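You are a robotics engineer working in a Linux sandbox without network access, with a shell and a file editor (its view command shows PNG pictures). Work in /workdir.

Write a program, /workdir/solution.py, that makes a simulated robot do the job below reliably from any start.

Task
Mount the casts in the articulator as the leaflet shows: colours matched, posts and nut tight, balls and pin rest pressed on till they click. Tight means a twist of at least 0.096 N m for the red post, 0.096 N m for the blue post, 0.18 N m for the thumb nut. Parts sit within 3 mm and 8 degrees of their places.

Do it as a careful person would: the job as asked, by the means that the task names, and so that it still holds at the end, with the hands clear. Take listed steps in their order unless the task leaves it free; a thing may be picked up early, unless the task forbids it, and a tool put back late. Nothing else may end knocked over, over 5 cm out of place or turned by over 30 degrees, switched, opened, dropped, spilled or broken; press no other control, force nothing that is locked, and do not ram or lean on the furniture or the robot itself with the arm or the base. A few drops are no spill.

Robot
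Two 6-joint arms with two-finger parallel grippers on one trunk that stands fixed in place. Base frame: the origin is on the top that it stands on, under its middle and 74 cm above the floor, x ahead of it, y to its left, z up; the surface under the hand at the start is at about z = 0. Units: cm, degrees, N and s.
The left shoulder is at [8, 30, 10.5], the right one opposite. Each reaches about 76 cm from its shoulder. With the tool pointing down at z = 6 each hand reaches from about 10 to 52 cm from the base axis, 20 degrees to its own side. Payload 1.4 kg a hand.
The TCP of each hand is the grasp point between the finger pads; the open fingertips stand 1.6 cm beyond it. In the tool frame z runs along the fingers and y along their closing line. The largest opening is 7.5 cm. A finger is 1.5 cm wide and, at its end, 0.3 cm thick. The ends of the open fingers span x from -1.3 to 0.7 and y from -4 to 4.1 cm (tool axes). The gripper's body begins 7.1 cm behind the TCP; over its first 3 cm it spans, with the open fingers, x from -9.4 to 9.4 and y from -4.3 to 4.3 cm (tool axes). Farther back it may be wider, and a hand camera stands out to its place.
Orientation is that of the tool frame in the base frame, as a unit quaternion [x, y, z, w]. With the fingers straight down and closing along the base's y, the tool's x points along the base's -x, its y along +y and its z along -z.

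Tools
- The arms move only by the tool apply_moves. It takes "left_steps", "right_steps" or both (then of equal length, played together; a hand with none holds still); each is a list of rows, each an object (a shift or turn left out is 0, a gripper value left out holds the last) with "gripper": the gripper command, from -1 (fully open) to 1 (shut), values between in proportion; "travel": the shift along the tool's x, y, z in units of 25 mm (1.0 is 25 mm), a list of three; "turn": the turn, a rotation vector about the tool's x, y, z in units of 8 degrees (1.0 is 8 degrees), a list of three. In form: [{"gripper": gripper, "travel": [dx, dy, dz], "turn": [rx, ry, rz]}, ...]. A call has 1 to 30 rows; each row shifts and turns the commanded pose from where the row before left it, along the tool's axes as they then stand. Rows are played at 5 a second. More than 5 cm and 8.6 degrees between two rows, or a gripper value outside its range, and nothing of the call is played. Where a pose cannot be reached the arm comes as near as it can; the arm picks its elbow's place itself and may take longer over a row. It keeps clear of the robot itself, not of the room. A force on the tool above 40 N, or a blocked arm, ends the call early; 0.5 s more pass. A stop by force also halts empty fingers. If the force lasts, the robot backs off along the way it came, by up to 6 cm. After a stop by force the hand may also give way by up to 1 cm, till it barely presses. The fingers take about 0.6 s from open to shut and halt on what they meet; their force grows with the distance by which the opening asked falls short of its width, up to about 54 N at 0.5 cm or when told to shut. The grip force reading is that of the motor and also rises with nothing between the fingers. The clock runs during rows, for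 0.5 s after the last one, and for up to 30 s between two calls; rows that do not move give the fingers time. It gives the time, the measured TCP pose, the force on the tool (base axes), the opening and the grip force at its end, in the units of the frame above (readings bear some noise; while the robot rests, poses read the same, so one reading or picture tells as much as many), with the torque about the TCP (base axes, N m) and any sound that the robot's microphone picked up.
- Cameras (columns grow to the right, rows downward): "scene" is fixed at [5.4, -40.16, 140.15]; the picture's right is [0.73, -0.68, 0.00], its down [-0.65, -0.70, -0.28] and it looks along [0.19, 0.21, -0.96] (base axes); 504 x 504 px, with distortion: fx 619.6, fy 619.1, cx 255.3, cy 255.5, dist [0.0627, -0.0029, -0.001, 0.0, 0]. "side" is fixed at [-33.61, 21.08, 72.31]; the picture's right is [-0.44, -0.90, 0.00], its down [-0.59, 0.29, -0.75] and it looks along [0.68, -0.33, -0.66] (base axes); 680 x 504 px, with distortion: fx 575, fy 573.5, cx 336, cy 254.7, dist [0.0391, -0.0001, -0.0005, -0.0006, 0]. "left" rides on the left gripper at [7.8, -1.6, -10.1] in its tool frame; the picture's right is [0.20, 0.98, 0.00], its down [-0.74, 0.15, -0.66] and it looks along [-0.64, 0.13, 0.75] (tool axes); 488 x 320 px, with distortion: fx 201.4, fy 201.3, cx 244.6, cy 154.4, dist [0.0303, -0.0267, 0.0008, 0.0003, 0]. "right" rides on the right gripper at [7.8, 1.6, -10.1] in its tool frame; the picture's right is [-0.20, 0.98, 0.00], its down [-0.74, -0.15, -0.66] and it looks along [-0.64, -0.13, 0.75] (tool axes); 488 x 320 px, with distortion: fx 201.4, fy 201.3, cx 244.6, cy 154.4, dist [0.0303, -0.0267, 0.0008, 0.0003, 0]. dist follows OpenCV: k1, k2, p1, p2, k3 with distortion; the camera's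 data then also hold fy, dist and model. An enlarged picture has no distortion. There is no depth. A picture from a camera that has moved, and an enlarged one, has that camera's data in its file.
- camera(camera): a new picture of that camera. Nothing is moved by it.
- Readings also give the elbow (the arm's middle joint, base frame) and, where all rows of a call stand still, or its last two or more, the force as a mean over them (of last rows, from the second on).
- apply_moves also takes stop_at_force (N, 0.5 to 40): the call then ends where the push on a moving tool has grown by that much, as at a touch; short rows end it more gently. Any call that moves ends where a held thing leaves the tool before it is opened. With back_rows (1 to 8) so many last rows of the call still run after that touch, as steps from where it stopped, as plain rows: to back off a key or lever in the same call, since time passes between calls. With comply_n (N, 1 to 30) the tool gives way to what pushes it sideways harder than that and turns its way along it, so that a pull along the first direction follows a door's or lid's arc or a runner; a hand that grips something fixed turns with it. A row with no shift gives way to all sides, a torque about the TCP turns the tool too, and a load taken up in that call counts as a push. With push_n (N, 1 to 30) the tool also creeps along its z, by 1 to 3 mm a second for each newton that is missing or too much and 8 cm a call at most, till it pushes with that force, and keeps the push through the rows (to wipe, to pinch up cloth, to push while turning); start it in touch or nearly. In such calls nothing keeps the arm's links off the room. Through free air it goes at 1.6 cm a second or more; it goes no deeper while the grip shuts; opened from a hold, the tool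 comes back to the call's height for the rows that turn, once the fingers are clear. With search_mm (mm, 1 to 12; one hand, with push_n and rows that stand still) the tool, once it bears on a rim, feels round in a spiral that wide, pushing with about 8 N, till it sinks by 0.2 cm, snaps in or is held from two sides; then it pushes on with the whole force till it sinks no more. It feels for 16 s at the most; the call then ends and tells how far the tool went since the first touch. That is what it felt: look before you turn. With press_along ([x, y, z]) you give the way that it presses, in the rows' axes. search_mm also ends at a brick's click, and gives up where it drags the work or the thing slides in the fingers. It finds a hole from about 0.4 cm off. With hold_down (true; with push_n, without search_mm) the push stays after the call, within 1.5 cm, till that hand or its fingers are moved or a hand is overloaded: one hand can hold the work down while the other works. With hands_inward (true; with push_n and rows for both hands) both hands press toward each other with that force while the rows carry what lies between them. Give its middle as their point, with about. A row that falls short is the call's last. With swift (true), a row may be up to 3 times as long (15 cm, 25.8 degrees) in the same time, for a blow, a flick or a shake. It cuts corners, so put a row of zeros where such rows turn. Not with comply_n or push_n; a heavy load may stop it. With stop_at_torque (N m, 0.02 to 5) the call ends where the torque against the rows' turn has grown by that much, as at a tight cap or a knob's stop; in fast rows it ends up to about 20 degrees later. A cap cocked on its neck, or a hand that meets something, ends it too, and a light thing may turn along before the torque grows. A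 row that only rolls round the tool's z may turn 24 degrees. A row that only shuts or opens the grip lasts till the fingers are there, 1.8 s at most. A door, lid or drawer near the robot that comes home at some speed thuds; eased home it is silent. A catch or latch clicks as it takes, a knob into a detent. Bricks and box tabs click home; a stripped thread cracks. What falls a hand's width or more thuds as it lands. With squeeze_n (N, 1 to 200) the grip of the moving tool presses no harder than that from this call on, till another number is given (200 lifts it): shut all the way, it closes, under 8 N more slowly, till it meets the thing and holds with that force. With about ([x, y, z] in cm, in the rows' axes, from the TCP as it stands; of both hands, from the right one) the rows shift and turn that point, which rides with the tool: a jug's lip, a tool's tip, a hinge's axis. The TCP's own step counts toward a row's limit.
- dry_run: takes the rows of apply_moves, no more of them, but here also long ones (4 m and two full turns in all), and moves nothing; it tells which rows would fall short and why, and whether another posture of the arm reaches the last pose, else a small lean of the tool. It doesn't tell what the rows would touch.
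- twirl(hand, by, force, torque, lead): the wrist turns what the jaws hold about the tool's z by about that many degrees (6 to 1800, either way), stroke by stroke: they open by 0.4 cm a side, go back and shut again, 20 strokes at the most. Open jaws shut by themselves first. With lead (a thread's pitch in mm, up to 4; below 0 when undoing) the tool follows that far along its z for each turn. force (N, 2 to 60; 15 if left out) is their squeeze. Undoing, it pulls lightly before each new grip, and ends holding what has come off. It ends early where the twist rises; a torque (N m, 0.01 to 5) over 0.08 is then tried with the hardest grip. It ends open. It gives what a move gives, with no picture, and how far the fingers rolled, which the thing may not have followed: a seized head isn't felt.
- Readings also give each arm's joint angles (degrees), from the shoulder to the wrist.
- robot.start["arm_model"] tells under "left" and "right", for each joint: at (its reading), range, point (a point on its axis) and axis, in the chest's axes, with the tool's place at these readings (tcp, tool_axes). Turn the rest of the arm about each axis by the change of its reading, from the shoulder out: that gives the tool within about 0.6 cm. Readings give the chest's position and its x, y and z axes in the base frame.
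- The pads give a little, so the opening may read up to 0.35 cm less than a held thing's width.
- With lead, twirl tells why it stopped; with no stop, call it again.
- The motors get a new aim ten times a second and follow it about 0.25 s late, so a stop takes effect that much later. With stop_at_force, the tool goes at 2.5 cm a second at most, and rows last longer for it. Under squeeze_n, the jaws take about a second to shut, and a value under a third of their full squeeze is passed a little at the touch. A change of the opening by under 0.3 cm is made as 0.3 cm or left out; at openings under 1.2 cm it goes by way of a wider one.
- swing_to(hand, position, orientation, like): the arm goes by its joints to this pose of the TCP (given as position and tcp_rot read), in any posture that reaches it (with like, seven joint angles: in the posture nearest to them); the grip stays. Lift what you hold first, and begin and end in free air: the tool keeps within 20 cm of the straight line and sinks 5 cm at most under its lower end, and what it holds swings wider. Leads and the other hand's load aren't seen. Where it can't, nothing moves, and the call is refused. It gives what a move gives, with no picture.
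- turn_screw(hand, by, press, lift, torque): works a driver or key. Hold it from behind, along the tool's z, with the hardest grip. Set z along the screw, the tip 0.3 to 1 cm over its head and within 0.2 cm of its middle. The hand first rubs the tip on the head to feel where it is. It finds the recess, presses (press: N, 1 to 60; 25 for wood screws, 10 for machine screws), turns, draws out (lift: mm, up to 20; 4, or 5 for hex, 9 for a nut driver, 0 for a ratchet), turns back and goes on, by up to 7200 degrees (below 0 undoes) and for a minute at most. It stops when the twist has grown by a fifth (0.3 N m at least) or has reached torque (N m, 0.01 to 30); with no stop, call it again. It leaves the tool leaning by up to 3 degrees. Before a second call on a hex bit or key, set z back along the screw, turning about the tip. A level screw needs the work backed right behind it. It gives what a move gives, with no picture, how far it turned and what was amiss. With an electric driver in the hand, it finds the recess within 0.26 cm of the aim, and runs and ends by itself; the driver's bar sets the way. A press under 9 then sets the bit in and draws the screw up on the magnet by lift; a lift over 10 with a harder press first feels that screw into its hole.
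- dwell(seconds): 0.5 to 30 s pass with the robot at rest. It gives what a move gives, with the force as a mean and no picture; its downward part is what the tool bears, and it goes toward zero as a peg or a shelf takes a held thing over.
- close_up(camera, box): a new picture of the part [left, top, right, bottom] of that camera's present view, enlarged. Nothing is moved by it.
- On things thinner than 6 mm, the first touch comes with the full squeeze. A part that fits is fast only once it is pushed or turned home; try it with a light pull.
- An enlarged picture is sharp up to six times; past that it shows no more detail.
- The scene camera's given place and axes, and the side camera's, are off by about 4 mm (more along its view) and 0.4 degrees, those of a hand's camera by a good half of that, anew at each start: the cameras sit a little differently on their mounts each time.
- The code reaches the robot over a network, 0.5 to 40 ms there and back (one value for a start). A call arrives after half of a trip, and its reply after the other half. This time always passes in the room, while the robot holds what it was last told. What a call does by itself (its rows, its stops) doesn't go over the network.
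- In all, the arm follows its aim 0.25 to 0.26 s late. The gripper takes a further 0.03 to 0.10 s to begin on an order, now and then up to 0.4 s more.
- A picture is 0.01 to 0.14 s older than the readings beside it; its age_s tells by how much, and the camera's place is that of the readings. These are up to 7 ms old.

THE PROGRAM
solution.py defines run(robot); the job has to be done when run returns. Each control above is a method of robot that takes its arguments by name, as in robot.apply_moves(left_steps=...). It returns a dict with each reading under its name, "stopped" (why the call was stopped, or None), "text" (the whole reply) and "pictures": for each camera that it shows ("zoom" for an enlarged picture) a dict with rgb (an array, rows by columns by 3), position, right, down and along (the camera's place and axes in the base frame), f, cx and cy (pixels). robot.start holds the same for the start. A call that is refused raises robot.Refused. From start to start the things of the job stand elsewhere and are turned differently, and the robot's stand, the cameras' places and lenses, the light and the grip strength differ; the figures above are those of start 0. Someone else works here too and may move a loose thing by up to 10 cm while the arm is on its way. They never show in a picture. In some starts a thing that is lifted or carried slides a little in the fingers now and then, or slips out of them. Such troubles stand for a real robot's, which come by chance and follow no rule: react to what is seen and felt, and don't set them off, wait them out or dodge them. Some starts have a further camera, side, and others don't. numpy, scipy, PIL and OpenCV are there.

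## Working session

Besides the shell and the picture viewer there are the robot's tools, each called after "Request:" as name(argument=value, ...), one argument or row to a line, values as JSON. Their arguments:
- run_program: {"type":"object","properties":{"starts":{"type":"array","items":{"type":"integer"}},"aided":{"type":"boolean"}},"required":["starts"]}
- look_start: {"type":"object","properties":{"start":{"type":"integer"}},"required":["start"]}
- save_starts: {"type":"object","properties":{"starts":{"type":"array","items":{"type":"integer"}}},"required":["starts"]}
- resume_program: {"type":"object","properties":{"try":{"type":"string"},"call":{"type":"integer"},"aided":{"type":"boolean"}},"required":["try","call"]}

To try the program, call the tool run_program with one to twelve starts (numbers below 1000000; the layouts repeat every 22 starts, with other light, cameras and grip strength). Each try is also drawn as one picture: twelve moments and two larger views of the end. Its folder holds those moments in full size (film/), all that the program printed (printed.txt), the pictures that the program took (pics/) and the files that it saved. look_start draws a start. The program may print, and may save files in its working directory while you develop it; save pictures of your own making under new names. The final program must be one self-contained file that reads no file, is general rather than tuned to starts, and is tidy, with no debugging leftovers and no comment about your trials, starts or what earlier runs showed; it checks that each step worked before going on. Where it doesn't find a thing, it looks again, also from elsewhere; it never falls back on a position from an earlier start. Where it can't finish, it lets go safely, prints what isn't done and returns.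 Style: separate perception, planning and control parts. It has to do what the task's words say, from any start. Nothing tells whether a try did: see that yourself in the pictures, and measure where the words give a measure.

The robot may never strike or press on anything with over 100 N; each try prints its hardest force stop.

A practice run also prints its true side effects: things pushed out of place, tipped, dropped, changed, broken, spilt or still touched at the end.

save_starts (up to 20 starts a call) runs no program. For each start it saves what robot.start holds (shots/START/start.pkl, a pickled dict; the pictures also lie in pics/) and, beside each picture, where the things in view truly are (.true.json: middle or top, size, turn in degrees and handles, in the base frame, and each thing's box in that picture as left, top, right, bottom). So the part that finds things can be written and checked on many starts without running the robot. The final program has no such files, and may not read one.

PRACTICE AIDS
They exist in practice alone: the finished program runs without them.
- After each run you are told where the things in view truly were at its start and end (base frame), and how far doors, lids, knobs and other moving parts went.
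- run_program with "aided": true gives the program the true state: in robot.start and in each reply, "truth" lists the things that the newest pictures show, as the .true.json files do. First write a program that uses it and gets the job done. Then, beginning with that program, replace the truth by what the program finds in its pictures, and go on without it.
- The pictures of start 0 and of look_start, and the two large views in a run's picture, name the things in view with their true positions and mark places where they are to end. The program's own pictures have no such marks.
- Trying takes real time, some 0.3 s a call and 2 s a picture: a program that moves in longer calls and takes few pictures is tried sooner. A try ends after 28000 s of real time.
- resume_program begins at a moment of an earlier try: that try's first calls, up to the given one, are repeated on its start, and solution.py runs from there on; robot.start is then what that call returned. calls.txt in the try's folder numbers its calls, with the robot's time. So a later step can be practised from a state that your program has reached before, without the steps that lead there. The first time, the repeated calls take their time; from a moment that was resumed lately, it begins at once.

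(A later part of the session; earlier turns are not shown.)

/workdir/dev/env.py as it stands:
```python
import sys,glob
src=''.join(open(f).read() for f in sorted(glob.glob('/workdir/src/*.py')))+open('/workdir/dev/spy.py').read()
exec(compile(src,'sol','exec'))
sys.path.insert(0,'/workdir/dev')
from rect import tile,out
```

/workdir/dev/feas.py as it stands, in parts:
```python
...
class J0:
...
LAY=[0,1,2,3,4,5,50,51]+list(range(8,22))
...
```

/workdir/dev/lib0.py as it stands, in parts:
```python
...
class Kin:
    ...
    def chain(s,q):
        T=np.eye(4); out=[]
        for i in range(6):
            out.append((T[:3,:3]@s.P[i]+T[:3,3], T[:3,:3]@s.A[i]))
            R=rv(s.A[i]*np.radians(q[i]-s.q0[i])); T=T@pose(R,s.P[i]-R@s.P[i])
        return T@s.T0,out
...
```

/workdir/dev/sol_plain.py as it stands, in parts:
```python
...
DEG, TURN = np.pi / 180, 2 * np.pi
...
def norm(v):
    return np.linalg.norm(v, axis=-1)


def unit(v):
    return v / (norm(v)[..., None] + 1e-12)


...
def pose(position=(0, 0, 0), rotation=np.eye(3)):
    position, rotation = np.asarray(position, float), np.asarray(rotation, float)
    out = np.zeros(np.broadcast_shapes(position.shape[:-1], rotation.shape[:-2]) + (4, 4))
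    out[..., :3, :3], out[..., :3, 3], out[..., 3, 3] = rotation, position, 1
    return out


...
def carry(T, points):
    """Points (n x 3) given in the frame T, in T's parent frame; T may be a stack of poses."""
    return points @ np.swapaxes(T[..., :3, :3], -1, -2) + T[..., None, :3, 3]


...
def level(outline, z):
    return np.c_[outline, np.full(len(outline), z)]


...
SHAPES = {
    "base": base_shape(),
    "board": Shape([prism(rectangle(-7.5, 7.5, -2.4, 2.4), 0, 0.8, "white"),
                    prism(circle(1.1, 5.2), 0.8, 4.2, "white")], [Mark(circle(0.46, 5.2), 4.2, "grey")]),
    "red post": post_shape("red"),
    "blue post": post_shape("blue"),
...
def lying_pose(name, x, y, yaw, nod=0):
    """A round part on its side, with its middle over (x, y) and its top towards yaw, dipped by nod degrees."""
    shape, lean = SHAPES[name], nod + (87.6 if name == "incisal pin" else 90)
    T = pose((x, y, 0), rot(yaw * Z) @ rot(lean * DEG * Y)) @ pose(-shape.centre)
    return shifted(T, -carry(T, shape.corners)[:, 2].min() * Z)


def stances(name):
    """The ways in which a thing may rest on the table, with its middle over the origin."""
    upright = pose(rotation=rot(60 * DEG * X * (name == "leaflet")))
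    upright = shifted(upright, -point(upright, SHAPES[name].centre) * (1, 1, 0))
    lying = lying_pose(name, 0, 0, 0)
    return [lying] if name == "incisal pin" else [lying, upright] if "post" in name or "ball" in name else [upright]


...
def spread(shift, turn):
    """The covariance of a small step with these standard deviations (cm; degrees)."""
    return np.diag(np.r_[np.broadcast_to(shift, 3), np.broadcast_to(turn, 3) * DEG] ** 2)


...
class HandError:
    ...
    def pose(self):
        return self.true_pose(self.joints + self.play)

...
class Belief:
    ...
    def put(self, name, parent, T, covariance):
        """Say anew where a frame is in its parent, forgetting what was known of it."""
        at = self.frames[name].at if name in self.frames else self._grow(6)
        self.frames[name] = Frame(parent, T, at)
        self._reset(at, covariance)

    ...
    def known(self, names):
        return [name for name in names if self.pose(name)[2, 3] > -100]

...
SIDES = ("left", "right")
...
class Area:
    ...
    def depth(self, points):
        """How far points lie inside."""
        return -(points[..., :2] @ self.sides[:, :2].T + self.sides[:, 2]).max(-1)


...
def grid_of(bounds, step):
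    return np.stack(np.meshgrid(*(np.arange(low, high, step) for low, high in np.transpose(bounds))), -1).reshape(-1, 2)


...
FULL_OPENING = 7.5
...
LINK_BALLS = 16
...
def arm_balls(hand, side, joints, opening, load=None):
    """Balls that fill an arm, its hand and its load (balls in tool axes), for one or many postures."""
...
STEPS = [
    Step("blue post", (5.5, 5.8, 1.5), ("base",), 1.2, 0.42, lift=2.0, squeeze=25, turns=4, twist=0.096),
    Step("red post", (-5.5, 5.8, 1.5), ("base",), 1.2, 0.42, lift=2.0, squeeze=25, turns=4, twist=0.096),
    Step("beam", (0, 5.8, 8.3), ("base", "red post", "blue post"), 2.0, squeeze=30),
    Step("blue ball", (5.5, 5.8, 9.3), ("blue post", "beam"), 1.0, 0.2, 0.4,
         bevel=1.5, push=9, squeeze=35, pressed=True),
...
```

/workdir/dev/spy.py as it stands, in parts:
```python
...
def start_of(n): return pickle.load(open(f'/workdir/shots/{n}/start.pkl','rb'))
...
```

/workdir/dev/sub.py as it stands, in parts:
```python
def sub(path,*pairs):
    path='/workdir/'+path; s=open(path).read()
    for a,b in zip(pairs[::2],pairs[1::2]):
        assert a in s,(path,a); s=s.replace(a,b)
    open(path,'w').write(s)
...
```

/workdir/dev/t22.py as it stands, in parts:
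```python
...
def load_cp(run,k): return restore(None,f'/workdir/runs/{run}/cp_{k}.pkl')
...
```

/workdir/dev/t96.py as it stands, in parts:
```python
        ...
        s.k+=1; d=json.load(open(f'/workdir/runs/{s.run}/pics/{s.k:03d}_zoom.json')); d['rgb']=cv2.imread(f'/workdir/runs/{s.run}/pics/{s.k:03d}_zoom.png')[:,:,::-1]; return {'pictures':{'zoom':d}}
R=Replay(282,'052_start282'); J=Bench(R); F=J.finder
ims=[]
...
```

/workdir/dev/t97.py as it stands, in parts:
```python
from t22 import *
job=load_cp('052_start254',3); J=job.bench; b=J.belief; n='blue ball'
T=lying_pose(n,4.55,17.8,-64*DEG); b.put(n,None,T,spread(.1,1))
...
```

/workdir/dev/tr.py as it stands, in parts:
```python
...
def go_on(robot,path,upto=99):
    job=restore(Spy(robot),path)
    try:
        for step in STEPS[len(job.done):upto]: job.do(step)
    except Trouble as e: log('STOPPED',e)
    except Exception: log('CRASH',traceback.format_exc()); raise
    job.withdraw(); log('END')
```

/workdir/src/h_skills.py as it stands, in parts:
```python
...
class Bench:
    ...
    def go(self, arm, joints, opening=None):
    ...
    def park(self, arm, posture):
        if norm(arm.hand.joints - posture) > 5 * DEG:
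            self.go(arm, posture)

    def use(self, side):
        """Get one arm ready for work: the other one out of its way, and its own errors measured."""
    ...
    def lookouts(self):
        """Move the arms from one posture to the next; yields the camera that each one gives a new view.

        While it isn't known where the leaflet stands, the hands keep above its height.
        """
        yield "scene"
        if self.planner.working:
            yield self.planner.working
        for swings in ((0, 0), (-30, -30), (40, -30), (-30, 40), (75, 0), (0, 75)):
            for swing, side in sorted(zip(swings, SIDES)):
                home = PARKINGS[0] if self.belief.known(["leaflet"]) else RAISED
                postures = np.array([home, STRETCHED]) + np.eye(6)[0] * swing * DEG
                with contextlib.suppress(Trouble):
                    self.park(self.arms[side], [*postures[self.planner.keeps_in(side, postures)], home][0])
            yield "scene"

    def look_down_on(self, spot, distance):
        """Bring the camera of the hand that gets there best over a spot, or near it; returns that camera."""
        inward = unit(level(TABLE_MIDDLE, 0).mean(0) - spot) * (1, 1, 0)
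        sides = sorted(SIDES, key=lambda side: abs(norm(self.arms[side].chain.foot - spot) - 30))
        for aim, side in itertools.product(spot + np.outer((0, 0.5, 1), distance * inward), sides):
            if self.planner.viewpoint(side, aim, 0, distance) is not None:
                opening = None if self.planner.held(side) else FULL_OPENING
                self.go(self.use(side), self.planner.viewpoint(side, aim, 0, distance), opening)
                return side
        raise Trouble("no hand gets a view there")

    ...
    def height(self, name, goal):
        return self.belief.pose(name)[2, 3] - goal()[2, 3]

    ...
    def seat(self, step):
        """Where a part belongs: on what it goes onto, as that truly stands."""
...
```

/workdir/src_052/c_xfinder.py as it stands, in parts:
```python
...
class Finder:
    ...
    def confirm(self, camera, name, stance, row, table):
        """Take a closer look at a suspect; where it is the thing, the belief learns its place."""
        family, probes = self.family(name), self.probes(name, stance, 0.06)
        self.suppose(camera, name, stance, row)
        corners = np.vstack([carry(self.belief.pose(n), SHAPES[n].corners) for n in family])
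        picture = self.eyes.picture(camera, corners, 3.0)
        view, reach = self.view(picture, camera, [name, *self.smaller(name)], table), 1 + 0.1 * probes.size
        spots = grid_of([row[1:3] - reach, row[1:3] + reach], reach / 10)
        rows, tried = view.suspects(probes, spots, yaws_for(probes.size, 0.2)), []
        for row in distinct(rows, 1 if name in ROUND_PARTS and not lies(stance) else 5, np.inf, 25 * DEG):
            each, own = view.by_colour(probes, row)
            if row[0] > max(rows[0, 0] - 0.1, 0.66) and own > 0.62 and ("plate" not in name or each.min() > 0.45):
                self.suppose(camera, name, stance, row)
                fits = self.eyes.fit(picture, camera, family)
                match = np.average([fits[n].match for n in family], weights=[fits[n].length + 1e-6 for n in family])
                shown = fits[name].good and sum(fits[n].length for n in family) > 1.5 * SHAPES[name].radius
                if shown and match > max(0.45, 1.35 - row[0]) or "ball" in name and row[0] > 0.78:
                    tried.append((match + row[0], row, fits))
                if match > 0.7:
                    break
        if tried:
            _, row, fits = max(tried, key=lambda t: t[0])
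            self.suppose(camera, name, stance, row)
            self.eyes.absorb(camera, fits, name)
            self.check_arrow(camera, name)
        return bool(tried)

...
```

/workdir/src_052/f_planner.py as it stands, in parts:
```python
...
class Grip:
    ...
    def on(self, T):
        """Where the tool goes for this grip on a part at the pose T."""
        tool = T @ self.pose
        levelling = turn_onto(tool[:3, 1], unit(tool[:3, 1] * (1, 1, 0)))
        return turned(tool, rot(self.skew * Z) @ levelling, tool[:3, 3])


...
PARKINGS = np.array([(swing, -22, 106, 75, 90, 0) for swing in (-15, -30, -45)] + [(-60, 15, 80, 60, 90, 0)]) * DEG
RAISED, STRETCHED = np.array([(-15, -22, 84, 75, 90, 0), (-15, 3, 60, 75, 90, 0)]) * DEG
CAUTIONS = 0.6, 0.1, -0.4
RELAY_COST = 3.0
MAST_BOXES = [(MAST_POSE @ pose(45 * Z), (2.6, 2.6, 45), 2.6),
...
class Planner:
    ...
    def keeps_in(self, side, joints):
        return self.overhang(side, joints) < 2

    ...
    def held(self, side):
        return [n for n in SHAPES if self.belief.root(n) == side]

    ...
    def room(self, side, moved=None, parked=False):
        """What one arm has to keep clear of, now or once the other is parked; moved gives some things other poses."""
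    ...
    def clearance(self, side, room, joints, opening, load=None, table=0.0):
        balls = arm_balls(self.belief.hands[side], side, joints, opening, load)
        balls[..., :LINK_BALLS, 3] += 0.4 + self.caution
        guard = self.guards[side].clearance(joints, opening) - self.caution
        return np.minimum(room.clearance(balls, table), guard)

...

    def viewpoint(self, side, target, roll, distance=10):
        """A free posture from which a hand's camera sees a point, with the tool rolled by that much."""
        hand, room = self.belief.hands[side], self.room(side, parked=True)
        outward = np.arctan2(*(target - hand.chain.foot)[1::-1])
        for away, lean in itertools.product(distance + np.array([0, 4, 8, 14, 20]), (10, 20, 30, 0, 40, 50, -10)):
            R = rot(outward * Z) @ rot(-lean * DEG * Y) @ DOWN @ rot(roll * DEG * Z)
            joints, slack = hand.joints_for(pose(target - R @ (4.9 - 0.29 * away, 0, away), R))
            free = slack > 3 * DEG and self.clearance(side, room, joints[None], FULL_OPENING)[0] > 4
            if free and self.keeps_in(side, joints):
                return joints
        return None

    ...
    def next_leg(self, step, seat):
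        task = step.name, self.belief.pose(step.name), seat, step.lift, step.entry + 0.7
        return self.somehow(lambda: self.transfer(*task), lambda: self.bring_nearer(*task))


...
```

```bash
cd /workdir && cat src/g_arm.py dev/tr.py; cat dev/sm.sh
```

```text
# ======================================================================================
# Control: moving one arm
# ======================================================================================

FRICTION = np.array([0.15, 0.33, 0.33, 0.33, 0.22, 0.18]) * DEG
STIFFNESS = np.array([80, 80, 80, 10, 10, 10]) * 100.0


class Trouble(Exception):
    """A step that did not work out."""


class Halted(Trouble):
    """An arm is at the end of its reach, or the robot kept it from coming nearer to its own body."""


class Touched(Trouble):
    """An arm met something on its way."""


class Unseen(Trouble):
    """A thing is not where it was believed to be."""

    def __init__(self, name):
        super().__init__(f"the {name} is not where it was")
        self.name = name


def rows_between(A, B, shift=4.8, turn=8.4 * DEG):
    """Rows of apply_moves that take the commanded pose from A to B."""
    distance, angle = gap(A, B)
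    way = between(A, B, np.linspace(0, 1, int(max(distance / shift, angle / turn)) + 2))
    return [{"travel": (s[:3] / 2.5).tolist(), "turn": (s[3:] / (8 * DEG)).tolist()}
            for s in step_of(inverse(way[:-1]) @ way[1:])]


class Arm:
    """Moves one hand to true poses, in spite of the errors of its readings and of friction."""

    def __init__(self, robot, side, belief, eyes, guard):
        self.robot, self.side, self.belief, self.eyes, self.guard = robot, side, belief, eyes, guard
        self.hand = belief.hands[side]
        self.chain, self.reading = self.hand.chain, robot.start
        self.aim, self.droop = reading_pose(robot.start, side), np.zeros(6)
        self.aim_known = self.leaning = self.clicked = False

    @property
    def pose(self):
        return self.hand.pose

    @property
    def opening(self):
        return self.reading[f"{self.side}_grip_width"]

    @property
    def force(self):
        return np.array(self.reading.get(f"{self.side}_mean force", self.reading[f"{self.side}_contact_force"]))

    @property
    def twist(self):
        """The torque about the upright that works against a clockwise turn, with the joints' friction in it."""
        return self.reading[f"{self.side}_wrist_torque"][2]

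    def call(self, control, **arguments):
        try:
            self.reading = getattr(self.robot, control)(**arguments)
        except self.robot.Refused as refusal:
            self.lose_aim()
            raise Trouble(f"the robot refused a move: {refusal}") from refusal
        for side in SIDES:
            self.belief.follow(side, self.reading)
            self.eyes.openings[side] = self.reading[f"{side}_grip_width"]
        self.clicked |= bool(re.search("snap|click", self.reading.get("heard") or ""))
        if self.reading["stopped"] or "out of reach" in self.reading["text"]:
            self.lose_aim()
        if "left the tool" in (self.reading["stopped"] or ""):
            raise Trouble(f"a part slipped out of the {self.side} hand")
        leant, self.leaning = self.leaning, " leant on " in self.reading["text"]
        if self.leaning and not leant:
            raise Touched(f"the {self.side} arm touched something")
        short = re.search(r"short by ([\d.]+) cm and ([\d.]+) deg", self.reading["text"])
        if short and "would meet" in self.reading["text"]:
            self.guard.note_halt(self.hand.joints, self.opening)
            raise Halted(f"the {self.side} arm came too near to the robot")
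        if short and (float(short[1]) > 1 or float(short[2]) > 4):
            raise Trouble(f"the {self.side} arm fell {short[0]}rees")
        return self.reading

    def lose_aim(self):
        """After a stop or a control that moves by itself, the commanded pose is only roughly known."""
        self.aim, self.aim_known = self.chain.forward(self.hand.joints + self.droop), False

    def regain_aim(self):
        """Each relative move takes the commanded pose a little astray; where it has gone far, set it anew."""
        if not self.aim_known or np.abs(self.droop).max() > 0.5 * DEG:
            self.swing(self.hand.joints)

    def swing(self, joints):
        """Command a posture that is very near outright."""
        self.aim, self.droop = self.chain.forward(self.chain.within(joints)), np.zeros(6)
        with contextlib.suppress(Trouble):
            self.call("swing_to", hand=self.side, position=self.aim[:3, 3].tolist(),
                      orientation=Rotation.from_matrix(self.aim[:3, :3]).as_quat().tolist(),
                      like=self.reading[f"{self.side}_joint angles"])
            self.aim_known = not self.reading["stopped"]

    def command(self, postures, gripper=None):
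        """Command these postures one after the other."""
        aims = [self.aim, *self.chain.forward(self.chain.within(np.array(postures)))]
        rows = [(row, b) for a, b in zip(aims, aims[1:]) for row in rows_between(a, b)]
        for first in range(0, len(rows), 30):
            steps = [row if gripper is None else dict(row, gripper=gripper) for row, _ in rows[first:first + 30]]
            self.aim = aims[-1]
            if self.call("apply_moves", **{f"{self.side}_steps": steps})["stopped"]:
                raise Touched(f"the {self.side} arm was {self.reading['stopped']}")

    def _postures(self, way):
        """The postures for true poses that lead on from here in small steps."""
        postures, slack = self.hand.joints_for(way)
        if slack.min() < -5 * DEG or np.abs(np.diff(postures, axis=0, prepend=[self.hand.joints])).max() > 25 * DEG:
            raise Halted(f"the {self.side} arm does not reach there")
        return postures

    def _lead(self, goal):
        """The readings at which the joints are truly at goal, and how far the command must lead them."""
        way = goal - self.hand.joints - self.hand.play
        goal = goal - np.clip(self.hand.play - 5 * way, -self.hand.PLAY, self.hand.PLAY)
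        return goal, self.droop + np.clip(2.3 * (goal - self.hand.joints), -FRICTION, FRICTION)

    def travel(self, route, opening=None):
        """Follow a route of postures through free air."""
        self.regain_aim()
        way = np.vstack([route[:1]] + [joint_way(a, b, 0.5)[1:] for a, b in zip(route, route[1:])])
        poses = self.chain.forward(way)
        steps = step_of(inverse(poses[:-1]) @ poses[1:])
        effort = np.r_[0, np.cumsum(np.maximum(norm(steps[:, :3]) / 4.2, norm(steps[:, 3:]) / (7.6 * DEG)) + 1e-6)]
        paces = np.convolve(np.ones(int(effort[-1]) + 1), (0.3, 0.4, 0.3))
        marks = np.cumsum(paces) * effort[-1] / paces.sum()
        postures = np.array([np.interp(marks, effort, column) for column in way.T]).T
        lead = self.droop + np.clip(np.diff(postures, axis=0, prepend=way[:1]), -FRICTION, FRICTION)
        try:
            self.command(postures + lead, None if opening is None else gripper_value(opening))
        except Touched:
            self.back_out(way)
            raise
        if (np.abs(self.hand.joints - way[-1]) > FRICTION + 0.3 * DEG).any():
            self.swing(way[-1])

    def back_out(self, way):
        """Go back a little along a way on which the arm has met something, and shun that posture from now on."""
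        met = self.hand.joints
        here = norm((way - met) * JOINT_WEIGHTS).argmin()
        self.command(way[max(here - 15, 0):here + 1:3][::-1] + self.droop)
        if norm((self.hand.joints - met) * JOINT_WEIGHTS) > 4:
            self.guard.touches.append(met)

    def glide(self, T, pace=1.0, learn=True):
        """Move straight to the true pose T, by pace cm a row at most."""
        distance, angle = gap(self.pose, T)
        count = int(max(distance / pace, angle / (4 * DEG))) + 1
        way = self._postures(between(self.pose, T, np.arange(1, count + 1) / count))
        goal, lead = self._lead(way[-1])
        self.command(way + (goal - way[-1]) + lead)
        if learn:
            self.droop += 0.45 * np.clip(goal - self.hand.joints, -0.6 * DEG, 0.6 * DEG)
            self.droop = self.droop.clip(-1.5 * DEG, 1.5 * DEG)

    def relax(self):
        """Stop pushing."""
        self.glide(self.pose, learn=False)

    def _give(self, joints, at, force):
        """How far the command must lie beyond postures for a point of the tool to push down with a force."""
        return -force * self.chain.rates(joints + self.hand.joint_errors(joints), at)[..., 2, :] / STIFFNESS

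    def trace(self, way, push=0.0):
        """Follow true poses that lie a row apart, pushing down with a force."""
        postures = self._postures(way)
        lead = self.droop + np.clip(2 * np.diff(postures, axis=0), -FRICTION, FRICTION)
        self.command(postures[1:] + lead + self._give(postures[1:], (0, 0, 0), push))

    def bear_down(self, T, at, force):
        """Aim at the true pose T, and so far beyond it that a point of the tool pushes down with that force."""
        joints = self.hand.joints_for(T)[0]
        self.command([joints + self.droop + self._give(joints, at, force)] * 2)

    def settle(self, T, at=(0, 0, 0), within=(0.06, 0.15), tries=5, pace=1.0):
        """Glide till a point of the tool is where T puts it, within a level and an upright tolerance."""
        droop = self.droop.copy()
        for attempt in range(tries):
            miss = point(T, at) - point(self.pose, at)
            if norm(miss[:2]) < within[0] and abs(miss[2]) < within[1] and gap(self.pose, T)[1] < 0.8 * DEG:
                return
            if attempt > 1 and norm(miss) > 0.7:
                self.droop = droop
                self.guard.touches.append(self.hand.joints)
                raise Touched(f"something holds the {self.side} hand back")
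            self.glide(T, pace)

    def fingers(self, opening, **options):
        return self.call("apply_moves", **{f"{self.side}_steps": [{"gripper": gripper_value(opening)}]}, **options)


def gripper_value(opening):
    return float(np.clip(1 - 2 * opening / FULL_OPENING, -1, 1))
import traceback
DEPTH=[0]
def brief(v):
    if isinstance(v,(Arm,)): return v.side
    if isinstance(v,Step): return v.name
    if isinstance(v,Grip): return 'grip(tilt %.0f%s)'%(np.arccos(-v.pose[2,2].clip(-1,1))/DEG*np.sign(v.pose[2,0]+1e-9),' skew %.0f'%(v.skew/DEG) if v.skew else '')
    if isinstance(v,Leg): return f'leg({v.side} {brief(v.grip)} {v.goal[:3,3]} c{v.cost:.1f} {"last" if v.last else "relay"})'
    if isinstance(v,(float,np.floating)): return '%.2f'%v
    if isinstance(v,(list,tuple)): return '['+', '.join(map(brief,v))+']'
    if isinstance(v,(str,int,bool,Trouble)) or v is None: return str(v)
    return '.'
def traced(cls,name,after=None,quiet=False):
    f=getattr(cls,name)
    def g(self,*a,**k):
        if not quiet: log('|'*DEPTH[0]+name,*map(brief,a))
        DEPTH[0]+=1
        try: r=f(self,*a,**k)
        except Trouble as e:
            if not hasattr(e,'told'): e.told=1; log('|'*DEPTH[0]+'TROUBLE in',name,':',e,'@',[x.name for x in traceback.extract_tb(e.__traceback__) if x.name!='g'])
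            raise
        finally: DEPTH[0]-=1
        if after:
            try: after(self,r,*a,**k)
            except KeyError: pass
        return r
    setattr(cls,name,g)
def seat_err(J,name):
    t=Spy.truth[name]; B=truth_pose('base'); B[2,3]=0; s=[s for s in STEPS if s.name==name][0]
    c=point(inverse(B),t['centre']); T=J.belief.relative(name,'base')[0]
    log(f"   = {name}: true xy {c[:2]-s.seat[:2]-SHAPES[name].centre[:2]} z {t['foot_top_z']} yaw {wrap((t['yaw']-Spy.truth['base']['yaw'])*DEG)/DEG:.0f} tilt {t['tilt']} | belief {T[:3,3]-s.seat} yaw {yaw_of(T)/DEG:.1f} tilt {np.arccos(min(1,T[2,2]))/DEG:.1f}")
def _glide(arm,r,T,*a,**k):
    if k.get('learn')==False: log('   glide: miss',arm.pose[:3,3]-T[:3,3],'F',arm.force,*[(Spy.truth[n]['foot_top_z'][0],Spy.truth[n]['tilt']) for n in SHAPES if n in Spy.truth and arm.belief.root(n)==arm.side])
traced(Arm,'glide',_glide,True)
traced(Arm,'fingers',lambda arm,r,*a,**k:log('   fingers',arm.opening,r[arm.side+'_gripper_force'],k),True)
traced(Planner,'next_leg',lambda s,r,*a:log('   plan',brief(r),s.parking[0]/DEG),True); traced(Planner,'sweep',lambda s,r,*a:log('   sweep',brief(r)),True)
traced(Bench,'place',lambda J,r,step:step.name=='thumb nut' and log('PLACED nut'),True)
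traced(Bench,'calibrate',lambda J,r,arm:log('   cal',arm.hand.values[:3],arm.hand.values[3:11]/DEG,'mount',J.belief.frames[arm.side+' camera'].pose[:3,3]))
traced(Bench,'reach_for',lambda J,r,arm,name,grip,lift:errs(J,name),True)
traced(Bench,'take',lambda J,r,arm,step,grip:log('   in hand',step_of(J.belief.frames[step.name].pose@grip.pose)/U6))
traced(Bench,'line_up',lambda J,r,arm,name,onto,goal,h:seat_err(J,name),True)
traced(Bench,'lower',lambda J,r,arm,step,goal:seat_err(J,step.name))
traced(Bench,'set_down',lambda J,r,arm,name,T:errs(J,name)); traced(Bench,'leave',lambda J,r,name,leg:errs(J,name),True)
traced(Finder,'check_dip',lambda s,r,cam,n:log('   dip %.0f'%(np.arccos(s.belief.pose(n)[2,2])/DEG),Spy.truth.get(n,{}).get('tilt')),True)
traced(Bench,'push_on',lambda J,r,arm,step,g,aside:log('   sank to %.2f'%J.height(step.name,g),r,aside,*([Spy.truth[step.name]['foot_top_z'][0],Spy.truth[step.name]['tilt']] if step.name in Spy.truth else [])),True)
traced(Bench,'astray',lambda J,r,step:log('   astray %.2f %.2f %.1f'%(r[0],r[1],r[2]/DEG)),True)
def _tyaw(): return '%.0f'%(wrap((Spy.truth['upper cast']['yaw']-Spy.truth['base']['yaw'])*DEG)/DEG)
traced(Screwing,'stroke',lambda S,r,a,b,sq=200,push=0:log(f'   stroke {(b-a)/DEG:.0f} sq {sq} push {push} Tz {r:.3f} togo {S.to_go/TURN:.2f}',Spy.truth.get(S.name,{}).get('foot_top_z'),*([_tyaw()] if S.name=='thumb nut' else [])),True)
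traced(StackScrewing,'stack_yaw',lambda S,r:log('   stack yaw %.1f true'%(r/DEG),_tyaw()),True)
traced(StackScrewing,'inspect',lambda S,r:[log('   off centre',S.belief.pose('base')[:3,:3].T@r[0],'yaw %.1f'%(r[1]/DEG))]+[seat_err(S.bench,n) for n in ('upper arm','orange plate')],True)
traced(Bench,'press',lambda J,r,step:seat_err(J,step.name)); traced(Arm,'bear_down',lambda arm,r,T,at,f:log('   bear',f,point(arm.pose,at)-point(T,at),arm.force),True); traced(Screwing,'run',lambda S,r:seat_err(S.bench,S.name))
traced(Bench,'slide_base',lambda J,r,leg:errs(J,'base')); traced(Bench,'find'); traced(Bench,'sight',None,True); traced(Bench,'check_seated',None,True)
traced(Finder,'search',lambda s,r,camera,names,*_:log('   search',camera,len(names),'lost',r),True)
traced(Finder,'gone',lambda s,r,cam,names:r and log('   gone',cam,r),True); traced(Arm,'swing',lambda s,r,q:log('   swing',s.side,((s.hand.joints-q)/DEG).round(1)),True)
traced(Eyes,'see_fingers',lambda s,r,side:log('   fingers seen m%.2f'%r.match,s.belief.frames[side+' camera'].pose[:3,3]),True); traced(Bench,'inspect'); traced(Finder,'check_arrow',lambda s,r,cam,n:'plate' in n and log('   arrow',cam,n,r),True); traced(Guard,'note_halt',lambda s,r,*a:log('   halts',[h[1] for h in s.halts]),True)
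traced(Bench,'look_down_on',lambda J,r,spot,d:log('   look down on',spot,r),True); traced(Arm,'back_out'); traced(Job,'recover'); traced(Job,'attempt',None,True)
def look_at(J,tag):
    p=J.eyes.picture('scene',carry(J.belief.pose('base'),np.array([[-8,-9,0],[8,9,14],[8,-9,0],[-8,9,14.]])),1); cv2.imwrite(f'scene_{tag}.png',p.rgb[:,:,::-1].astype(np.uint8))
def _done(job,r,step):
    checkpoint(job,STEPS.index(step)+1); log('DONE',step.name,'cpu %.0f'%time.process_time(),time.strftime('%H:%M')); seat_err(job.bench,step.name)
traced(Job,'do',_done); traced(Job,'survey',lambda job,r:checkpoint(job,0))
def _sur(b,r,name,*a):
    if r>SURPRISING: log('     surprise',name,'%.0f'%r)
traced(Belief,'surprise',_sur,True)
_run=run
def run(robot):
    try: _run(Spy(robot)); log('END')
    except Exception: log('CRASH',traceback.format_exc()); raise
def go_on(robot,path,upto=99):
    job=restore(Spy(robot),path)
    try:
        for step in STEPS[len(job.done):upto]: job.do(step)
    except Trouble as e: log('STOPPED',e)
    except Exception: log('CRASH',traceback.format_exc()); raise
    job.withdraw(); log('END')
#!/bin/bash
# sm.sh RUN : troubles, pecks and time per start
for d in /workdir/runs/$1_start*; do echo "== $(basename $d) $(grep DONE $d/log.txt | tail -1 | cut -c1-60)"; awk '/\|lower /{n=0} /sank to/{n++} /DONE/{if(n>2) printf "   pecks %s %s: %d\n",$4,$5,n; n=0}' $d/log.txt; grep -E "TROUBLE|CRASH|gone|heard.*(thud|crack)" $d/log.txt | cut -c1-${W:-170} | head -${N:-8}; done
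```

```bash
cd /workdir/dev && sed -e 's/,fr.get(.own.,0),L))/,sum(f[k].length for k in names)\/100,L))/' t13.py > t98.py && (timeout 560 python3 t98.py 104 105 109 116 118 122 > /tmp/a.txt 2>&1 & timeout 560 python3 t98.py 124 14 148 151 155 23 > /tmp/b.txt 2>&1; wait); cut -c1-230 /tmp/a.txt /tmp/b.txt
```

```text
104 lost [('wax box', None), ('pin rest', [36.0, 42.0]), ('thumb nut', [40.0, -44.0])] 42s 18 shots cam [0.02 0.06 0.14 0.29 0.03 0.11] OFF [] gone []
105 lost [('upper arm', [44.0, 41.0]), ('beam', [32.0, 41.0]), ('pin rest', [18.0, 26.0])] 46s 24 shots cam [ 0.05  0.15  1.2  -0.35  0.02  0.06] OFF [] gone []
109 lost [('board', None), ('green plate', [22.0, 26.0])] 46s 16 shots cam [-0.08 -0.04  0.23 -0.21  0.15 -0.08] OFF [] gone []
116 lost [('board', None), ('green plate', [24.0, 34.0])] 36s 16 shots cam [ 0.01  0.11  0.41  0.18 -0.01  0.01] OFF [] gone []
118 lost [('green plate', [25.0, 32.0])] 37s 16 shots cam [-0.01  0.01 -0.31  0.68 -0.03  0.08] OFF [] gone []
122 lost [('pin rest', [41.0, 48.0])] 53s 20 shots cam [-0.07 -0.01  0.3  -0.3  -0.19  0.09] OFF [] gone []
        base T99/68/199 T96/65/198 T99/60/182 T97/62/184 T98/53/188 T89/59/166
       board T89/83/101 T91/75/99 T73/89/39 T72/69/52 T67/41/52
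        beam F70/45/25 T95/90/52 T93/86/50 T94/83/49 T93/76/51 T85/63/41 T84/62/41
    red ball T89/74/11 T93/65/9 T85/70/11 T94/60/14 T85/62/10 T89/41/10 T87/42/13 y85/32/10 y80/31/12
   blue ball T88/71/10 T92/66/9 T90/67/11 T86/71/11 T95/61/14 T80/50/11 T86/39/11 T85/32/11
 green plate T99/78/40 T98/76/43 T99/74/41
    pin rest F77/26/17 F71/29/16 F69/7/10 T97/92/16 T90/94/17 T90/93/17
  lower cast T97/90/36 T99/88/37 T99/86/36 T99/81/35 T91/88/38 T99/64/37 y97/49/39 y97/43/38 y99/41/34 y99/40/41
    wax bite T98/79/44 T99/78/45 T98/76/45 T96/77/42 T89/82/30 T92/78/45
  upper cast T99/75/59 T97/78/70 T99/71/69 T95/72/71 T84/81/70 T99/65/70 y96/35/57 y94/33/58 y92/28/72 y93/22/65
orange plate T99/85/32 T96/87/32 T96/87/32 T94/87/32 T93/86/32 T94/81/32
   upper arm T95/89/98 T97/81/100 T87/90/68 T97/75/100 T95/73/99
   thumb nut T99/76/15 T99/73/16 T97/71/15 T96/66/16 T97/57/15
     leaflet ?92/93/185 ?90/93/188 ?89/94/184 ?89/93/188 ?88/93/185 ?89/91/197 ?91/88/185 ?91/88/185 ?83/94/183 ?89/87/215 ?88/88/185 ?90/86/189 ?84/91/197 ?85/86/189 ?84/86/190 ?82/87/215 ?82/85/189 ?90/76/189 ?79/85/214 ?76/86/1
     wax box ?86/74/130 ?79/73/127 ?70/83/118 ?75/76/131 ?77/68/129
   putty tub ?98/64/65 ?98/63/66 ?99/56/64 T95/61/46 T98/57/64 T92/58/40
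124 lost [] 48s 18 shots cam [ 0.07 -0.17 -0.08  0.22 -0.2   0.31] OFF [] gone []
14 lost [] 44s 18 shots cam [ 0.07 -0.05 -0.6   0.19 -0.28  0.01] OFF [] gone []
148 lost [('wax box', None), ('pin rest', [36.0, 42.0]), ('thumb nut', [40.0, -44.0])] 41s 21 shots cam [ 0.   -0.06 -0.44 -0.07 -0.34  0.19] OFF [] gone []
151 lost [('wax box', None), ('board', [23.0, 32.0]), ('putty tub', [62.0, -41.0])] 33s 17 shots cam [ 0.05  0.02  0.34  0.15 -0.19  0.07] OFF [] gone []
155 lost [('orange plate', [33.0, -38.0]), ('blue ball', [22.0, 43.0])] 52s 21 shots cam [ 0.03  0.06  1.03  0.19 -0.47  0.06] OFF [] gone []
23 lost [('blue ball', [22.0, 43.0])] 48s 22 shots cam [ 0.    0.05  0.42 -0.05 -0.34  0.14] OFF [] gone []
        base T98/58/195 T99/56/184 T99/55/202 T99/54/188 T95/54/184 T89/56/152
       board T90/83/102 T89/84/101 T89/82/101 T87/77/96 T89/71/110
        beam T98/91/38 T95/85/50 T94/81/50 T95/77/50 T93/72/51 T93/64/50 T92/64/50
    red ball T89/76/11 T91/72/9 T90/69/10 T88/68/14 T87/66/11 T93/58/9 T84/56/10 T84/41/10 T78/32/11 y79/27/9
   blue ball F72/32/14 F73/23/9 F75/13/14 F69/10/10 T95/62/9 T90/67/9 T88/63/9 T89/54/9 T83/47/9 T82/40/10 T84/31/10 y80/26/10 y79/23/10
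 green plate T99/79/43 T99/78/43 T99/74/43 T99/74/36 T99/73/41 T99/71/43
    pin rest T99/99/13 T95/97/17 T99/93/16 T98/94/17 T96/94/18
  lower cast T97/91/35 T99/81/37 T99/79/34 T99/77/37 T97/80/31 T71/87/9 y75/29/15
    wax bite T95/84/40 T99/77/44 T99/77/46 T95/77/41 T87/82/27 T92/77/42 T95/45/44 y93/32/40
  upper cast T97/77/58 T96/76/67 T95/74/70 T99/66/57 T86/77/66 T81/75/69 y97/37/44 y99/34/59 y96/31/67 y86/37/74
orange plate T93/90/33 T93/89/33 T94/86/32 T96/81/32 T93/80/32
   upper arm T96/86/101 T98/83/72 T93/87/89 T99/80/97 T95/82/99 T98/74/99
   thumb nut F78/22/12 F78/21/14 F78/16/15 T98/78/13 T98/71/16 T98/68/15 T98/65/15 T97/64/15
     leaflet ?90/93/184 ?87/93/184 ?88/92/187 ?86/93/184 ?92/85/182 ?87/89/142 ?83/92/187 ?89/85/182 ?83/92/187 ?85/89/212 ?84/89/212 ?88/84/183 ?82/89/142 ?85/85/182 ?80/90/214 ?80/89/142 ?90/73/189 ?73/89/212 ?74/83/179 ?86/71/1
     wax box ?93/85/127 ?69/86/103 ?67/87/102 ?76/74/116
   putty tub ?98/63/65 ?99/60/68 ?68/75/44 ?79/55/45 T96/61/53 T93/59/47
```

```bash
cd /workdir && cmp solution.py solution_051.py && diff -rq src src_052; cat dev/sub.py; cat dev/lint.py | head -30
```

```text
def sub(path,*pairs):
    path='/workdir/'+path; s=open(path).read()
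    for a,b in zip(pairs[::2],pairs[1::2]):
        assert a in s,(path,a); s=s.replace(a,b)
    open(path,'w').write(s)
def between(path,a,b,new):
    path='/workdir/'+path; s=open(path).read(); i=s.index(a); j=s.index(b,i+1) if b else len(s)
    open(path,'w').write(s[:i]+new+s[j:])
"""undefined globals, unknown attributes and unused definitions in the built src"""
import glob,ast,dis,builtins,types,re,numpy,cv2,itertools,functools,contextlib
from scipy.spatial.transform import Rotation
src=''.join(open(f).read() for f in sorted(glob.glob('/workdir/src/*.py')))
code=compile(src,'s','exec'); G={'__name__':'builtins'}; exec(code,G)
def walk(c):
    yield c
    for k in c.co_consts:
        if isinstance(k,types.CodeType): yield from walk(k)
for c in walk(code):
    for i in dis.get_instructions(c):
        if i.opname=='LOAD_GLOBAL' and i.argval not in G and not hasattr(builtins,i.argval): print('undefined',i.argval,c.co_name,i.positions.lineno)
t=ast.parse(src); defs=set()
for n in ast.walk(t):
    if isinstance(n,(ast.FunctionDef,ast.ClassDef)): defs.add(n.name)
    if isinstance(n,ast.Attribute) and isinstance(n.ctx,ast.Store): defs.add(n.attr)
    if isinstance(n,ast.Name) and isinstance(n.ctx,ast.Store) and (n.col_offset==0 or n.id.isupper()): defs.add(n.id)
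    if isinstance(n,ast.AnnAssign): defs.add(n.target.id)
ext=set().union(*map(dir,(numpy,numpy.ndarray,numpy.linalg,numpy.random,numpy.random.Generator,numpy.add,cv2,itertools,functools,contextlib,Rotation,list,dict,set,str,slice)))
for n in ast.walk(t):
    if isinstance(n,ast.Attribute) and n.attr not in defs|ext: print('attr?',n.attr,n.lineno)
for d in sorted(defs):
    if len(re.findall(r'\b%s\b'%d,src))<2 and not d.startswith('__'): print('unused',d)
print('long lines',sum(len(l)>120 for l in src.splitlines()),'of',len(src.splitlines()))
```

```bash
cd /workdir && python3 - <<'EOF'
import sys; sys.path.insert(0,'dev')
from sub import *
sub('src/c_xfinder.py',
'''                match = np.average([fits[n].match for n in family], weights=[fits[n].length + 1e-6 for n in family])
                shown = fits[name].good and sum(fits[n].length for n in family) > 1.5 * SHAPES[name].radius
                if shown and match > max(0.45, 1.35 - row[0]) or "ball" in name and row[0] > 0.78:
''','''                lengths = np.array([fits[n].length + 1e-6 for n in family])
                match = np.average([fits[n].match for n in family], weights=lengths)
                shown = fits[name].good and match > 0.45 and lengths.sum() > 1.5 * SHAPES[name].radius
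                if shown and (match + row[0] > 1.35 or lengths.sum() > 90) or "ball" in name and row[0] > 0.78:
''')
sub('src/f_planner.py',
'CAUTIONS = 0.6, 0.1, -0.4\n','CAUTIONS = 0.6, 0.1, -0.4, -1.0\nSTEEP_LEANS, FLAT_LEANS = (10, 20, 30, 0, -10), (40, 50)\n',
'def viewpoint(self, side, target, roll, distance=10):','def viewpoint(self, side, target, roll, distance=10, leans=STEEP_LEANS + FLAT_LEANS):',
'np.array([0, 4, 8, 14, 20]), (10, 20, 30, 0, 40, 50, -10)):','np.array([0, 4, 8, 14, 20]), leans):')
sub('src/h_skills.py',
'''        for aim, side in itertools.product(spot + np.outer((0, 0.5, 1), distance * inward), sides):
            if self.planner.viewpoint(side, aim, 0, distance) is not None:
                opening = None if self.planner.held(side) else FULL_OPENING
                self.go(self.use(side), self.planner.viewpoint(side, aim, 0, distance), opening)
                return side
''','''        aims = spot + np.outer((0, 0.5, 1), distance * inward)
        for aim, leans, roll, side in itertools.product(aims, (STEEP_LEANS, FLAT_LEANS), (0, 80, -80), sides):
            view = side, aim, roll, distance, leans
            if self.planner.viewpoint(*view) is not None:
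                opening = None if self.planner.held(side) else FULL_OPENING
                self.go(self.use(side), self.planner.viewpoint(*view), opening)
                return side
''')
EOF
cat > dev/t99.py <<'EOF'
from t22 import *
job=load_cp('052_start282',0); J=job.bench; b=J.belief; P=J.planner
for y in range(-44,45,6):
    row=[]
    for x in range(0,66,6):
        spot=np.array([x,y,0.]); r='  .  '
        sides=sorted(SIDES,key=lambda side: abs(norm(J.arms[side].chain.foot-spot)-30))
        for leans,roll,side in itertools.product((STEEP_LEANS,FLAT_LEANS),(0,80,-80),sides):
            q=P.viewpoint(side,spot,roll,18,leans)
            if q is not None: r='%s%s%+03d'%(side[0],'s' if leans==STEEP_LEANS else 'F',roll); break
        row.append(r)
    print('%4d'%y,*row)
job=load_cp('052_start254',3); J=job.bench; b=J.belief; n='blue ball'
T=lying_pose(n,4.55,17.8,-64*DEG); b.put(n,None,T,spread(.1,1)); t=time.time()
l=J.planner.next_leg(STEPS[3],J.seat(STEPS[3])); print(l and (l.side,l.cost,l.last,l.grip.skew/DEG,l.grip.on(T)[:3,2]),J.planner.caution,time.time()-t)
EOF
cd dev && time python3 t99.py
```

```text
 -44   .   lF+80 lF+00 lF+00 rs+00 rs+00 rs+00 rs+00 rs+00 rs+00 rs+00
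 -38   .   lF+00 lF+00 lF+00 rs+00 rs+00 rs+00 rs+00 rs+00 rs+00 rs+00
 -32   .   lF+80 lF+00 lF+00 lF+00 rs+00 rs+00 rs+00 rs+00 rs+00 rs+00
 -26 lF+80 ls+00 ls+00 ls+00 ls+00 rs+00 rs+00 rs+00 rs+00 rs+00 rs+00
 -20 lF+00 ls+80 ls+00 ls+00 ls+00 rs+00 rs+00 rs+00 rs+00 rs+00 rs+00
 -14 lF-80 ls+00 ls+00 ls+00 rs+00 rs+00 rs+00 rs+00 rs+00 rs+00 rs+00
  -8 rs+00 ls+00 rs+00 rs+00 rs+00 rs+00 rs+00 rs+00 rs+00 rs+00 rs+00
  -2 ls+00 rs+00 rs+00 rs+00 rs+00 rs+00 rs+00 rs+00 rs+00 rs+00 rs+00
   4 ls+00 ls+00 ls+00 ls+00 ls+00 ls+00 ls+00 ls+00 ls+00 ls+00 ls+00
  10 rs+00 ls+00 ls+00 ls+00 ls+00 ls+00 ls+00 ls+00 ls+00 ls+00 ls-80
  16   .   rs+00 rs+00 rs+00 ls+00 ls+00 ls+00 ls+00 ls+00 ls+00 ls-80
  22   .   rs+00 rs+00 rs+00 ls+00 ls+00 ls+00 ls+00 ls+00 ls+00 lF+00
  28   .   rs+00 rs+00 rs+00 rs+00 ls+00 ls+00 ls+00 ls+00 ls+00 ls+80
  34   .   rF+00 rF+00 rF+00 rF+00 ls+00 ls+00 ls+00 ls+00 ls+00 lF+00
  40   .   rF+00 rF+00 rF+00 ls+80 ls+00 ls+00 ls+00 ls+00 ls+00 lF+00
('left', np.float64(1.5501651865772477), False, -20.0, array([-0.04,  0.34, -0.94])) -1.0 4.288386344909668
real	0m10.439s
user	0m10.400s
sys	0m0.181s
```

```bash
cd /workdir && cp src_052/f_planner.py src/f_planner.py && cp src_052/h_skills.py src/h_skills.py && sed -i 's/^CAUTIONS = 0.6, 0.1, -0.4$/CAUTIONS = 0.6, 0.1, -0.4, -1.0/' src/f_planner.py && cat > dev/t100.py <<'EOF'
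from feas import *
G=level(grid_of([(0,-50),(60,51)],2.0),0)
def hidden(J,side,q):
    h=J.belief.hands[side]; balls=arm_balls(h,side,q,7.5); balls=balls[(balls[:,3]>1.4)|(balls[:,3]==.9)]+(0,0,0,.3)
    balls=np.vstack([balls,[(*h.chain.foot[:2],8,5)]])
    eye=J.belief.pose('scene camera')[:3,3]; d=unit(G-eye)
    return (norm(np.cross(balls[None,:,:3]-eye,d[:,None]))<balls[:,3]*1.1+.5).any(1)
LEAN=np.array([-15,35,35,75,90,0])*DEG
tot=[np.zeros(len(G)),np.zeros(len(G))]
for n in LAY:
    J=J0(n); P=J.planner; st={s:J.belief.hands[s].joints.copy() for s in SIDES}
    hid=hidden(J,'left',st['left'])|hidden(J,'right',st['right']); now={}
    for swings in ((0, 0), (-30, -30), (40, -30), (-30, 40), (75, 0), (0, 75)):
        for swing,side in zip(swings,SIDES):
            postures=np.array([PARKINGS[0],STRETCHED])+np.eye(6)[0]*swing*DEG
            now[side]=[*postures[P.keeps_in(side,postures)],PARKINGS[0]][0]
        hid&=hidden(J,'left',now['left'])|hidden(J,'right',now['right'])
    free=np.min([np.maximum(np.abs(G[:,0]-6)-3.7,np.abs(G[:,1]-s*30)-10.1) for s in (1,-1)],0)>2
    free&=J.finder.table.depth(G)>2
    a=(hid&free).sum(); tot[0]+=hid&free; ok=[]
    for swings in ((75,-15),(-15,75),(-40,-40)):
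        for swing,side in zip(swings,SIDES):
            q=LEAN+np.eye(6)[0]*swing*DEG; k=P.keeps_in(side,q) and P.clearance(side,P.room(side,parked=True),q[None],7.5)[0]>1; now[side]=q if k else PARKINGS[0]; ok.append(int(k))
        hid&=hidden(J,'left',now['left'])|hidden(J,'right',now['right'])
    tot[1]+=hid&free
    print(n,J.belief.pose('scene camera')[:3,3].round(),'hidden cm2',a*4,(hid&free).sum()*4,ok)
for t in tot:
    M=t.reshape(51,30).T[::-1,::-1]
    for r in M[12:]: print(''.join('.' if v==0 else str(min(int(v),9)) for v in r))
    print()
EOF
cd dev && time python3 t100.py
```

```text
0 [  5. -40. 140.] hidden cm2 56 40 [1, 1, 0, 1, 0, 0]
1 [ -1.  11. 110.] hidden cm2 152 36 [1, 0, 0, 1, 0, 0]
2 [ 57.   4. 112.] hidden cm2 12 12 [1, 0, 1, 1, 0, 0]
3 [ 15.  59. 147.] hidden cm2 8 8 [1, 0, 1, 1, 0, 0]
4 [ 11.  49. 106.] hidden cm2 16 16 [1, 0, 1, 1, 1, 0]
5 [ 12. -12. 110.] hidden cm2 32 8 [1, 0, 1, 1, 0, 0]
50 [ 10.  46. 116.] hidden cm2 40 20 [1, 0, 1, 1, 0, 0]
51 [ 12. -24. 107.] hidden cm2 12 4 [1, 1, 0, 1, 0, 0]
8 [ 46.  42. 149.] hidden cm2 28 28 [1, 0, 1, 1, 0, 0]
9 [ -6.  24. 108.] hidden cm2 112 20 [1, 0, 1, 1, 0, 0]
10 [ 41. -10. 112.] hidden cm2 24 24 [1, 0, 1, 1, 0, 0]
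11 [  0.  44. 138.] hidden cm2 56 20 [1, 0, 1, 1, 0, 0]
12 [ 33. -26. 111.] hidden cm2 68 52 [1, 0, 0, 1, 0, 0]
13 [-27.  32. 144.] hidden cm2 208 44 [1, 0, 1, 1, 0, 0]
14 [ 23.  38. 109.] hidden cm2 16 16 [1, 0, 1, 1, 0, 0]
15 [  4.  46. 145.] hidden cm2 16 16 [1, 0, 1, 1, 1, 0]
16 [ -1.  24. 107.] hidden cm2 148 56 [1, 0, 0, 1, 0, 0]
17 [-34.  27. 141.] hidden cm2 240 52 [1, 0, 1, 1, 0, 0]
18 [ 17.  10. 110.] hidden cm2 28 16 [1, 1, 0, 1, 0, 0]
19 [ 29.  35. 148.] hidden cm2 68 40 [1, 0, 1, 1, 0, 0]
20 [  7.  19. 110.] hidden cm2 68 32 [1, 0, 1, 1, 0, 0]
21 [ 19.  36. 113.] hidden cm2 8 4 [1, 0, 1, 1, 0, 0]
...................................................
.........11........................................
........1111.......................................
.......111221......................................
.......112222......................................
.......1222222.....................................
.......2222222...................................11
....1213332222.................................1112
....1224433221................................1.112
....22364433221..........................11...1.11.
....12447454421......................111..11....1..
....122698894121....................111134552221...
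...............................................121.
1..............................................1111
1..............................................1...
..11...........................................1...
..11...............................................
.....11243678311......................2467651......

...................................................
...................................................
...................................................
...................................................
...................................................
...................................................
...................................................
...........1.......................................
..........12.......................................
..........13.......................................
.........2432.........................1............
.......178894.........................11333421.....
...................................................
...................................................
...................................................
...1...............................................
...1...............................................
.....112436781........................2467651......

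real	0m3.795s
user	0m3.659s
sys	0m0.257s
```

```bash
cd /workdir/dev && cat > t101.py <<'EOF'
from feas import *
G=level(grid_of([(10,-46),(60,47)],2.0),0)
def hidden(J,side,q,eye):
    h=J.belief.hands[side]; balls=arm_balls(h,side,q,7.5); balls=balls[(balls[:,3]>1.4)|(balls[:,3]==.9)]+(0,0,0,.3)
    balls=np.vstack([balls,[(*h.chain.foot[:2],8,5)]]); d=unit(G-eye)
    return (norm(np.cross(balls[None,:,:3]-eye,d[:,None]))<balls[:,3]*1.1+1.5).any(1)
eyes=[np.array(start_of(n)['pictures']['scene']['position']) for n in list(range(100,160))+[282] if os.path.exists(f'/workdir/shots/{n}/start.pkl')]
cands=[np.array([s,a,b,75,90,0])*DEG for s in (45,60,75) for a,b in ((25,45),(35,35),(45,25),(55,15))]
res=np.zeros((len(cands),3)); base=0
for n in (0,1,2,9,13,16,17,18):
    J=J0(n); P=J.planner; st={s:J.belief.hands[s].joints.copy() for s in SIDES}; L=[st]
    for swings in ((0, 0), (-30, -30), (40, -30), (-30, 40), (75, 0), (0, 75)):
        now={}
        for swing,side in zip(swings,SIDES):
            postures=np.array([PARKINGS[0],STRETCHED])+np.eye(6)[0]*swing*DEG
            now[side]=[*postures[P.keeps_in(side,postures)],PARKINGS[0]][0]
        L.append(now)
    free=np.min([np.maximum(np.abs(G[:,0]-6)-3.7,np.abs(G[:,1]-s*30)-10.1) for s in (1,-1)],0)>4
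    ok=[[P.keeps_in(s,q) and P.clearance(s,P.room(s,parked=True),q[None],7.5)[0]>2 for s in SIDES] for q in cands]
    for eye in eyes:
        hid=free&np.all([hidden(J,'left',l['left'],eye)|hidden(J,'right',l['right'],eye) for l in L],0); base+=hid.sum()*4/8/len(eyes)
        for k,q in enumerate(cands):
            h=hid.copy()
            for s,o,f in zip(SIDES,SIDES[::-1],ok[k]):
                if f: h&=hidden(J,s,q,eye)|hidden(J,o,PARKINGS[0],eye)
            res[k]+=np.array([h.sum()*4,sum(ok[k])/2,(lambda b:(b[:,2]-b[:,3])[LINK_BALLS:].min())(arm_balls(J.belief.hands['left'],'left',q,7.5))])/8/len(eyes)
print(base)
for q,r in zip(cands,res): print(q/DEG,r)
print(SHAPES['leaflet'].radius, carry(stances('leaflet')[0],SHAPES['leaflet'].corners)[:,2].max())
EOF
time python3 t101.py
```

```text
80.26666666666667
[45. 25. 45. 75. 90.  0.] [58.12  1.   24.3 ]
[45. 35. 35. 75. 90.  0.] [44.36  1.   21.97]
[45. 45. 25. 75. 90.  0.] [33.82  1.   18.99]
[45. 55. 15. 75. 90.  0.] [36.72  0.81 15.45]
[60. 25. 45. 75. 90.  0.] [44.87  1.   24.3 ]
[60. 35. 35. 75. 90.  0.] [30.62  1.   21.97]
[60. 45. 25. 75. 90.  0.] [22.89  1.   18.99]
[60. 55. 15. 75. 90.  0.] [80.27  0.   15.45]
[75. 25. 45. 75. 90.  0.] [33.36  1.   24.3 ]
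[75. 35. 35. 75. 90.  0.] [80.27  0.   21.97]
[75. 45. 25. 75. 90.  0.] [80.27  0.   18.99]
[75. 55. 15. 75. 90.  0.] [80.27  0.   15.45]
25.89522156692234 26.24056973466849
real	0m35.738s
user	0m35.211s
sys	0m0.194s
```

```bash
cd /workdir && python3 - <<'EOF'
import sys; sys.path.insert(0,'dev')
from sub import *
sub('src/f_planner.py',
'CAUTIONS = 0.6','LEANING = np.array([60, 45, 25, 55, 90, 0]) * DEG\nCAUTIONS = 0.6')
sub('src/h_skills.py',
'''        While it isn't known where the leaflet stands, the hands keep above its height.
''','''        While it isn't known where the leaflet stands, the hands keep above its height. In the end
        each arm leans far inward, which bares the table in front of its foot.
''',
'''[0])
            yield "scene"

''','''[0])
            yield "scene"
        for side, other in (SIDES, SIDES[::-1]):
            if self.belief.known(["leaflet"]) and self.planner.keeps_in(side, LEANING):
                with contextlib.suppress(Trouble):
                    self.park(self.arms[other], PARKINGS[0])
                    self.park(self.arms[side], LEANING)
                yield "scene"

''')
EOF
cat > dev/x9.py <<'EOF'
def run(robot):
    go_on(robot,'/workdir/runs/052_start254/cp_3.pkl',4)
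EOF
python3 build.py spy tr trf x9
```

```text
3546 lines
```

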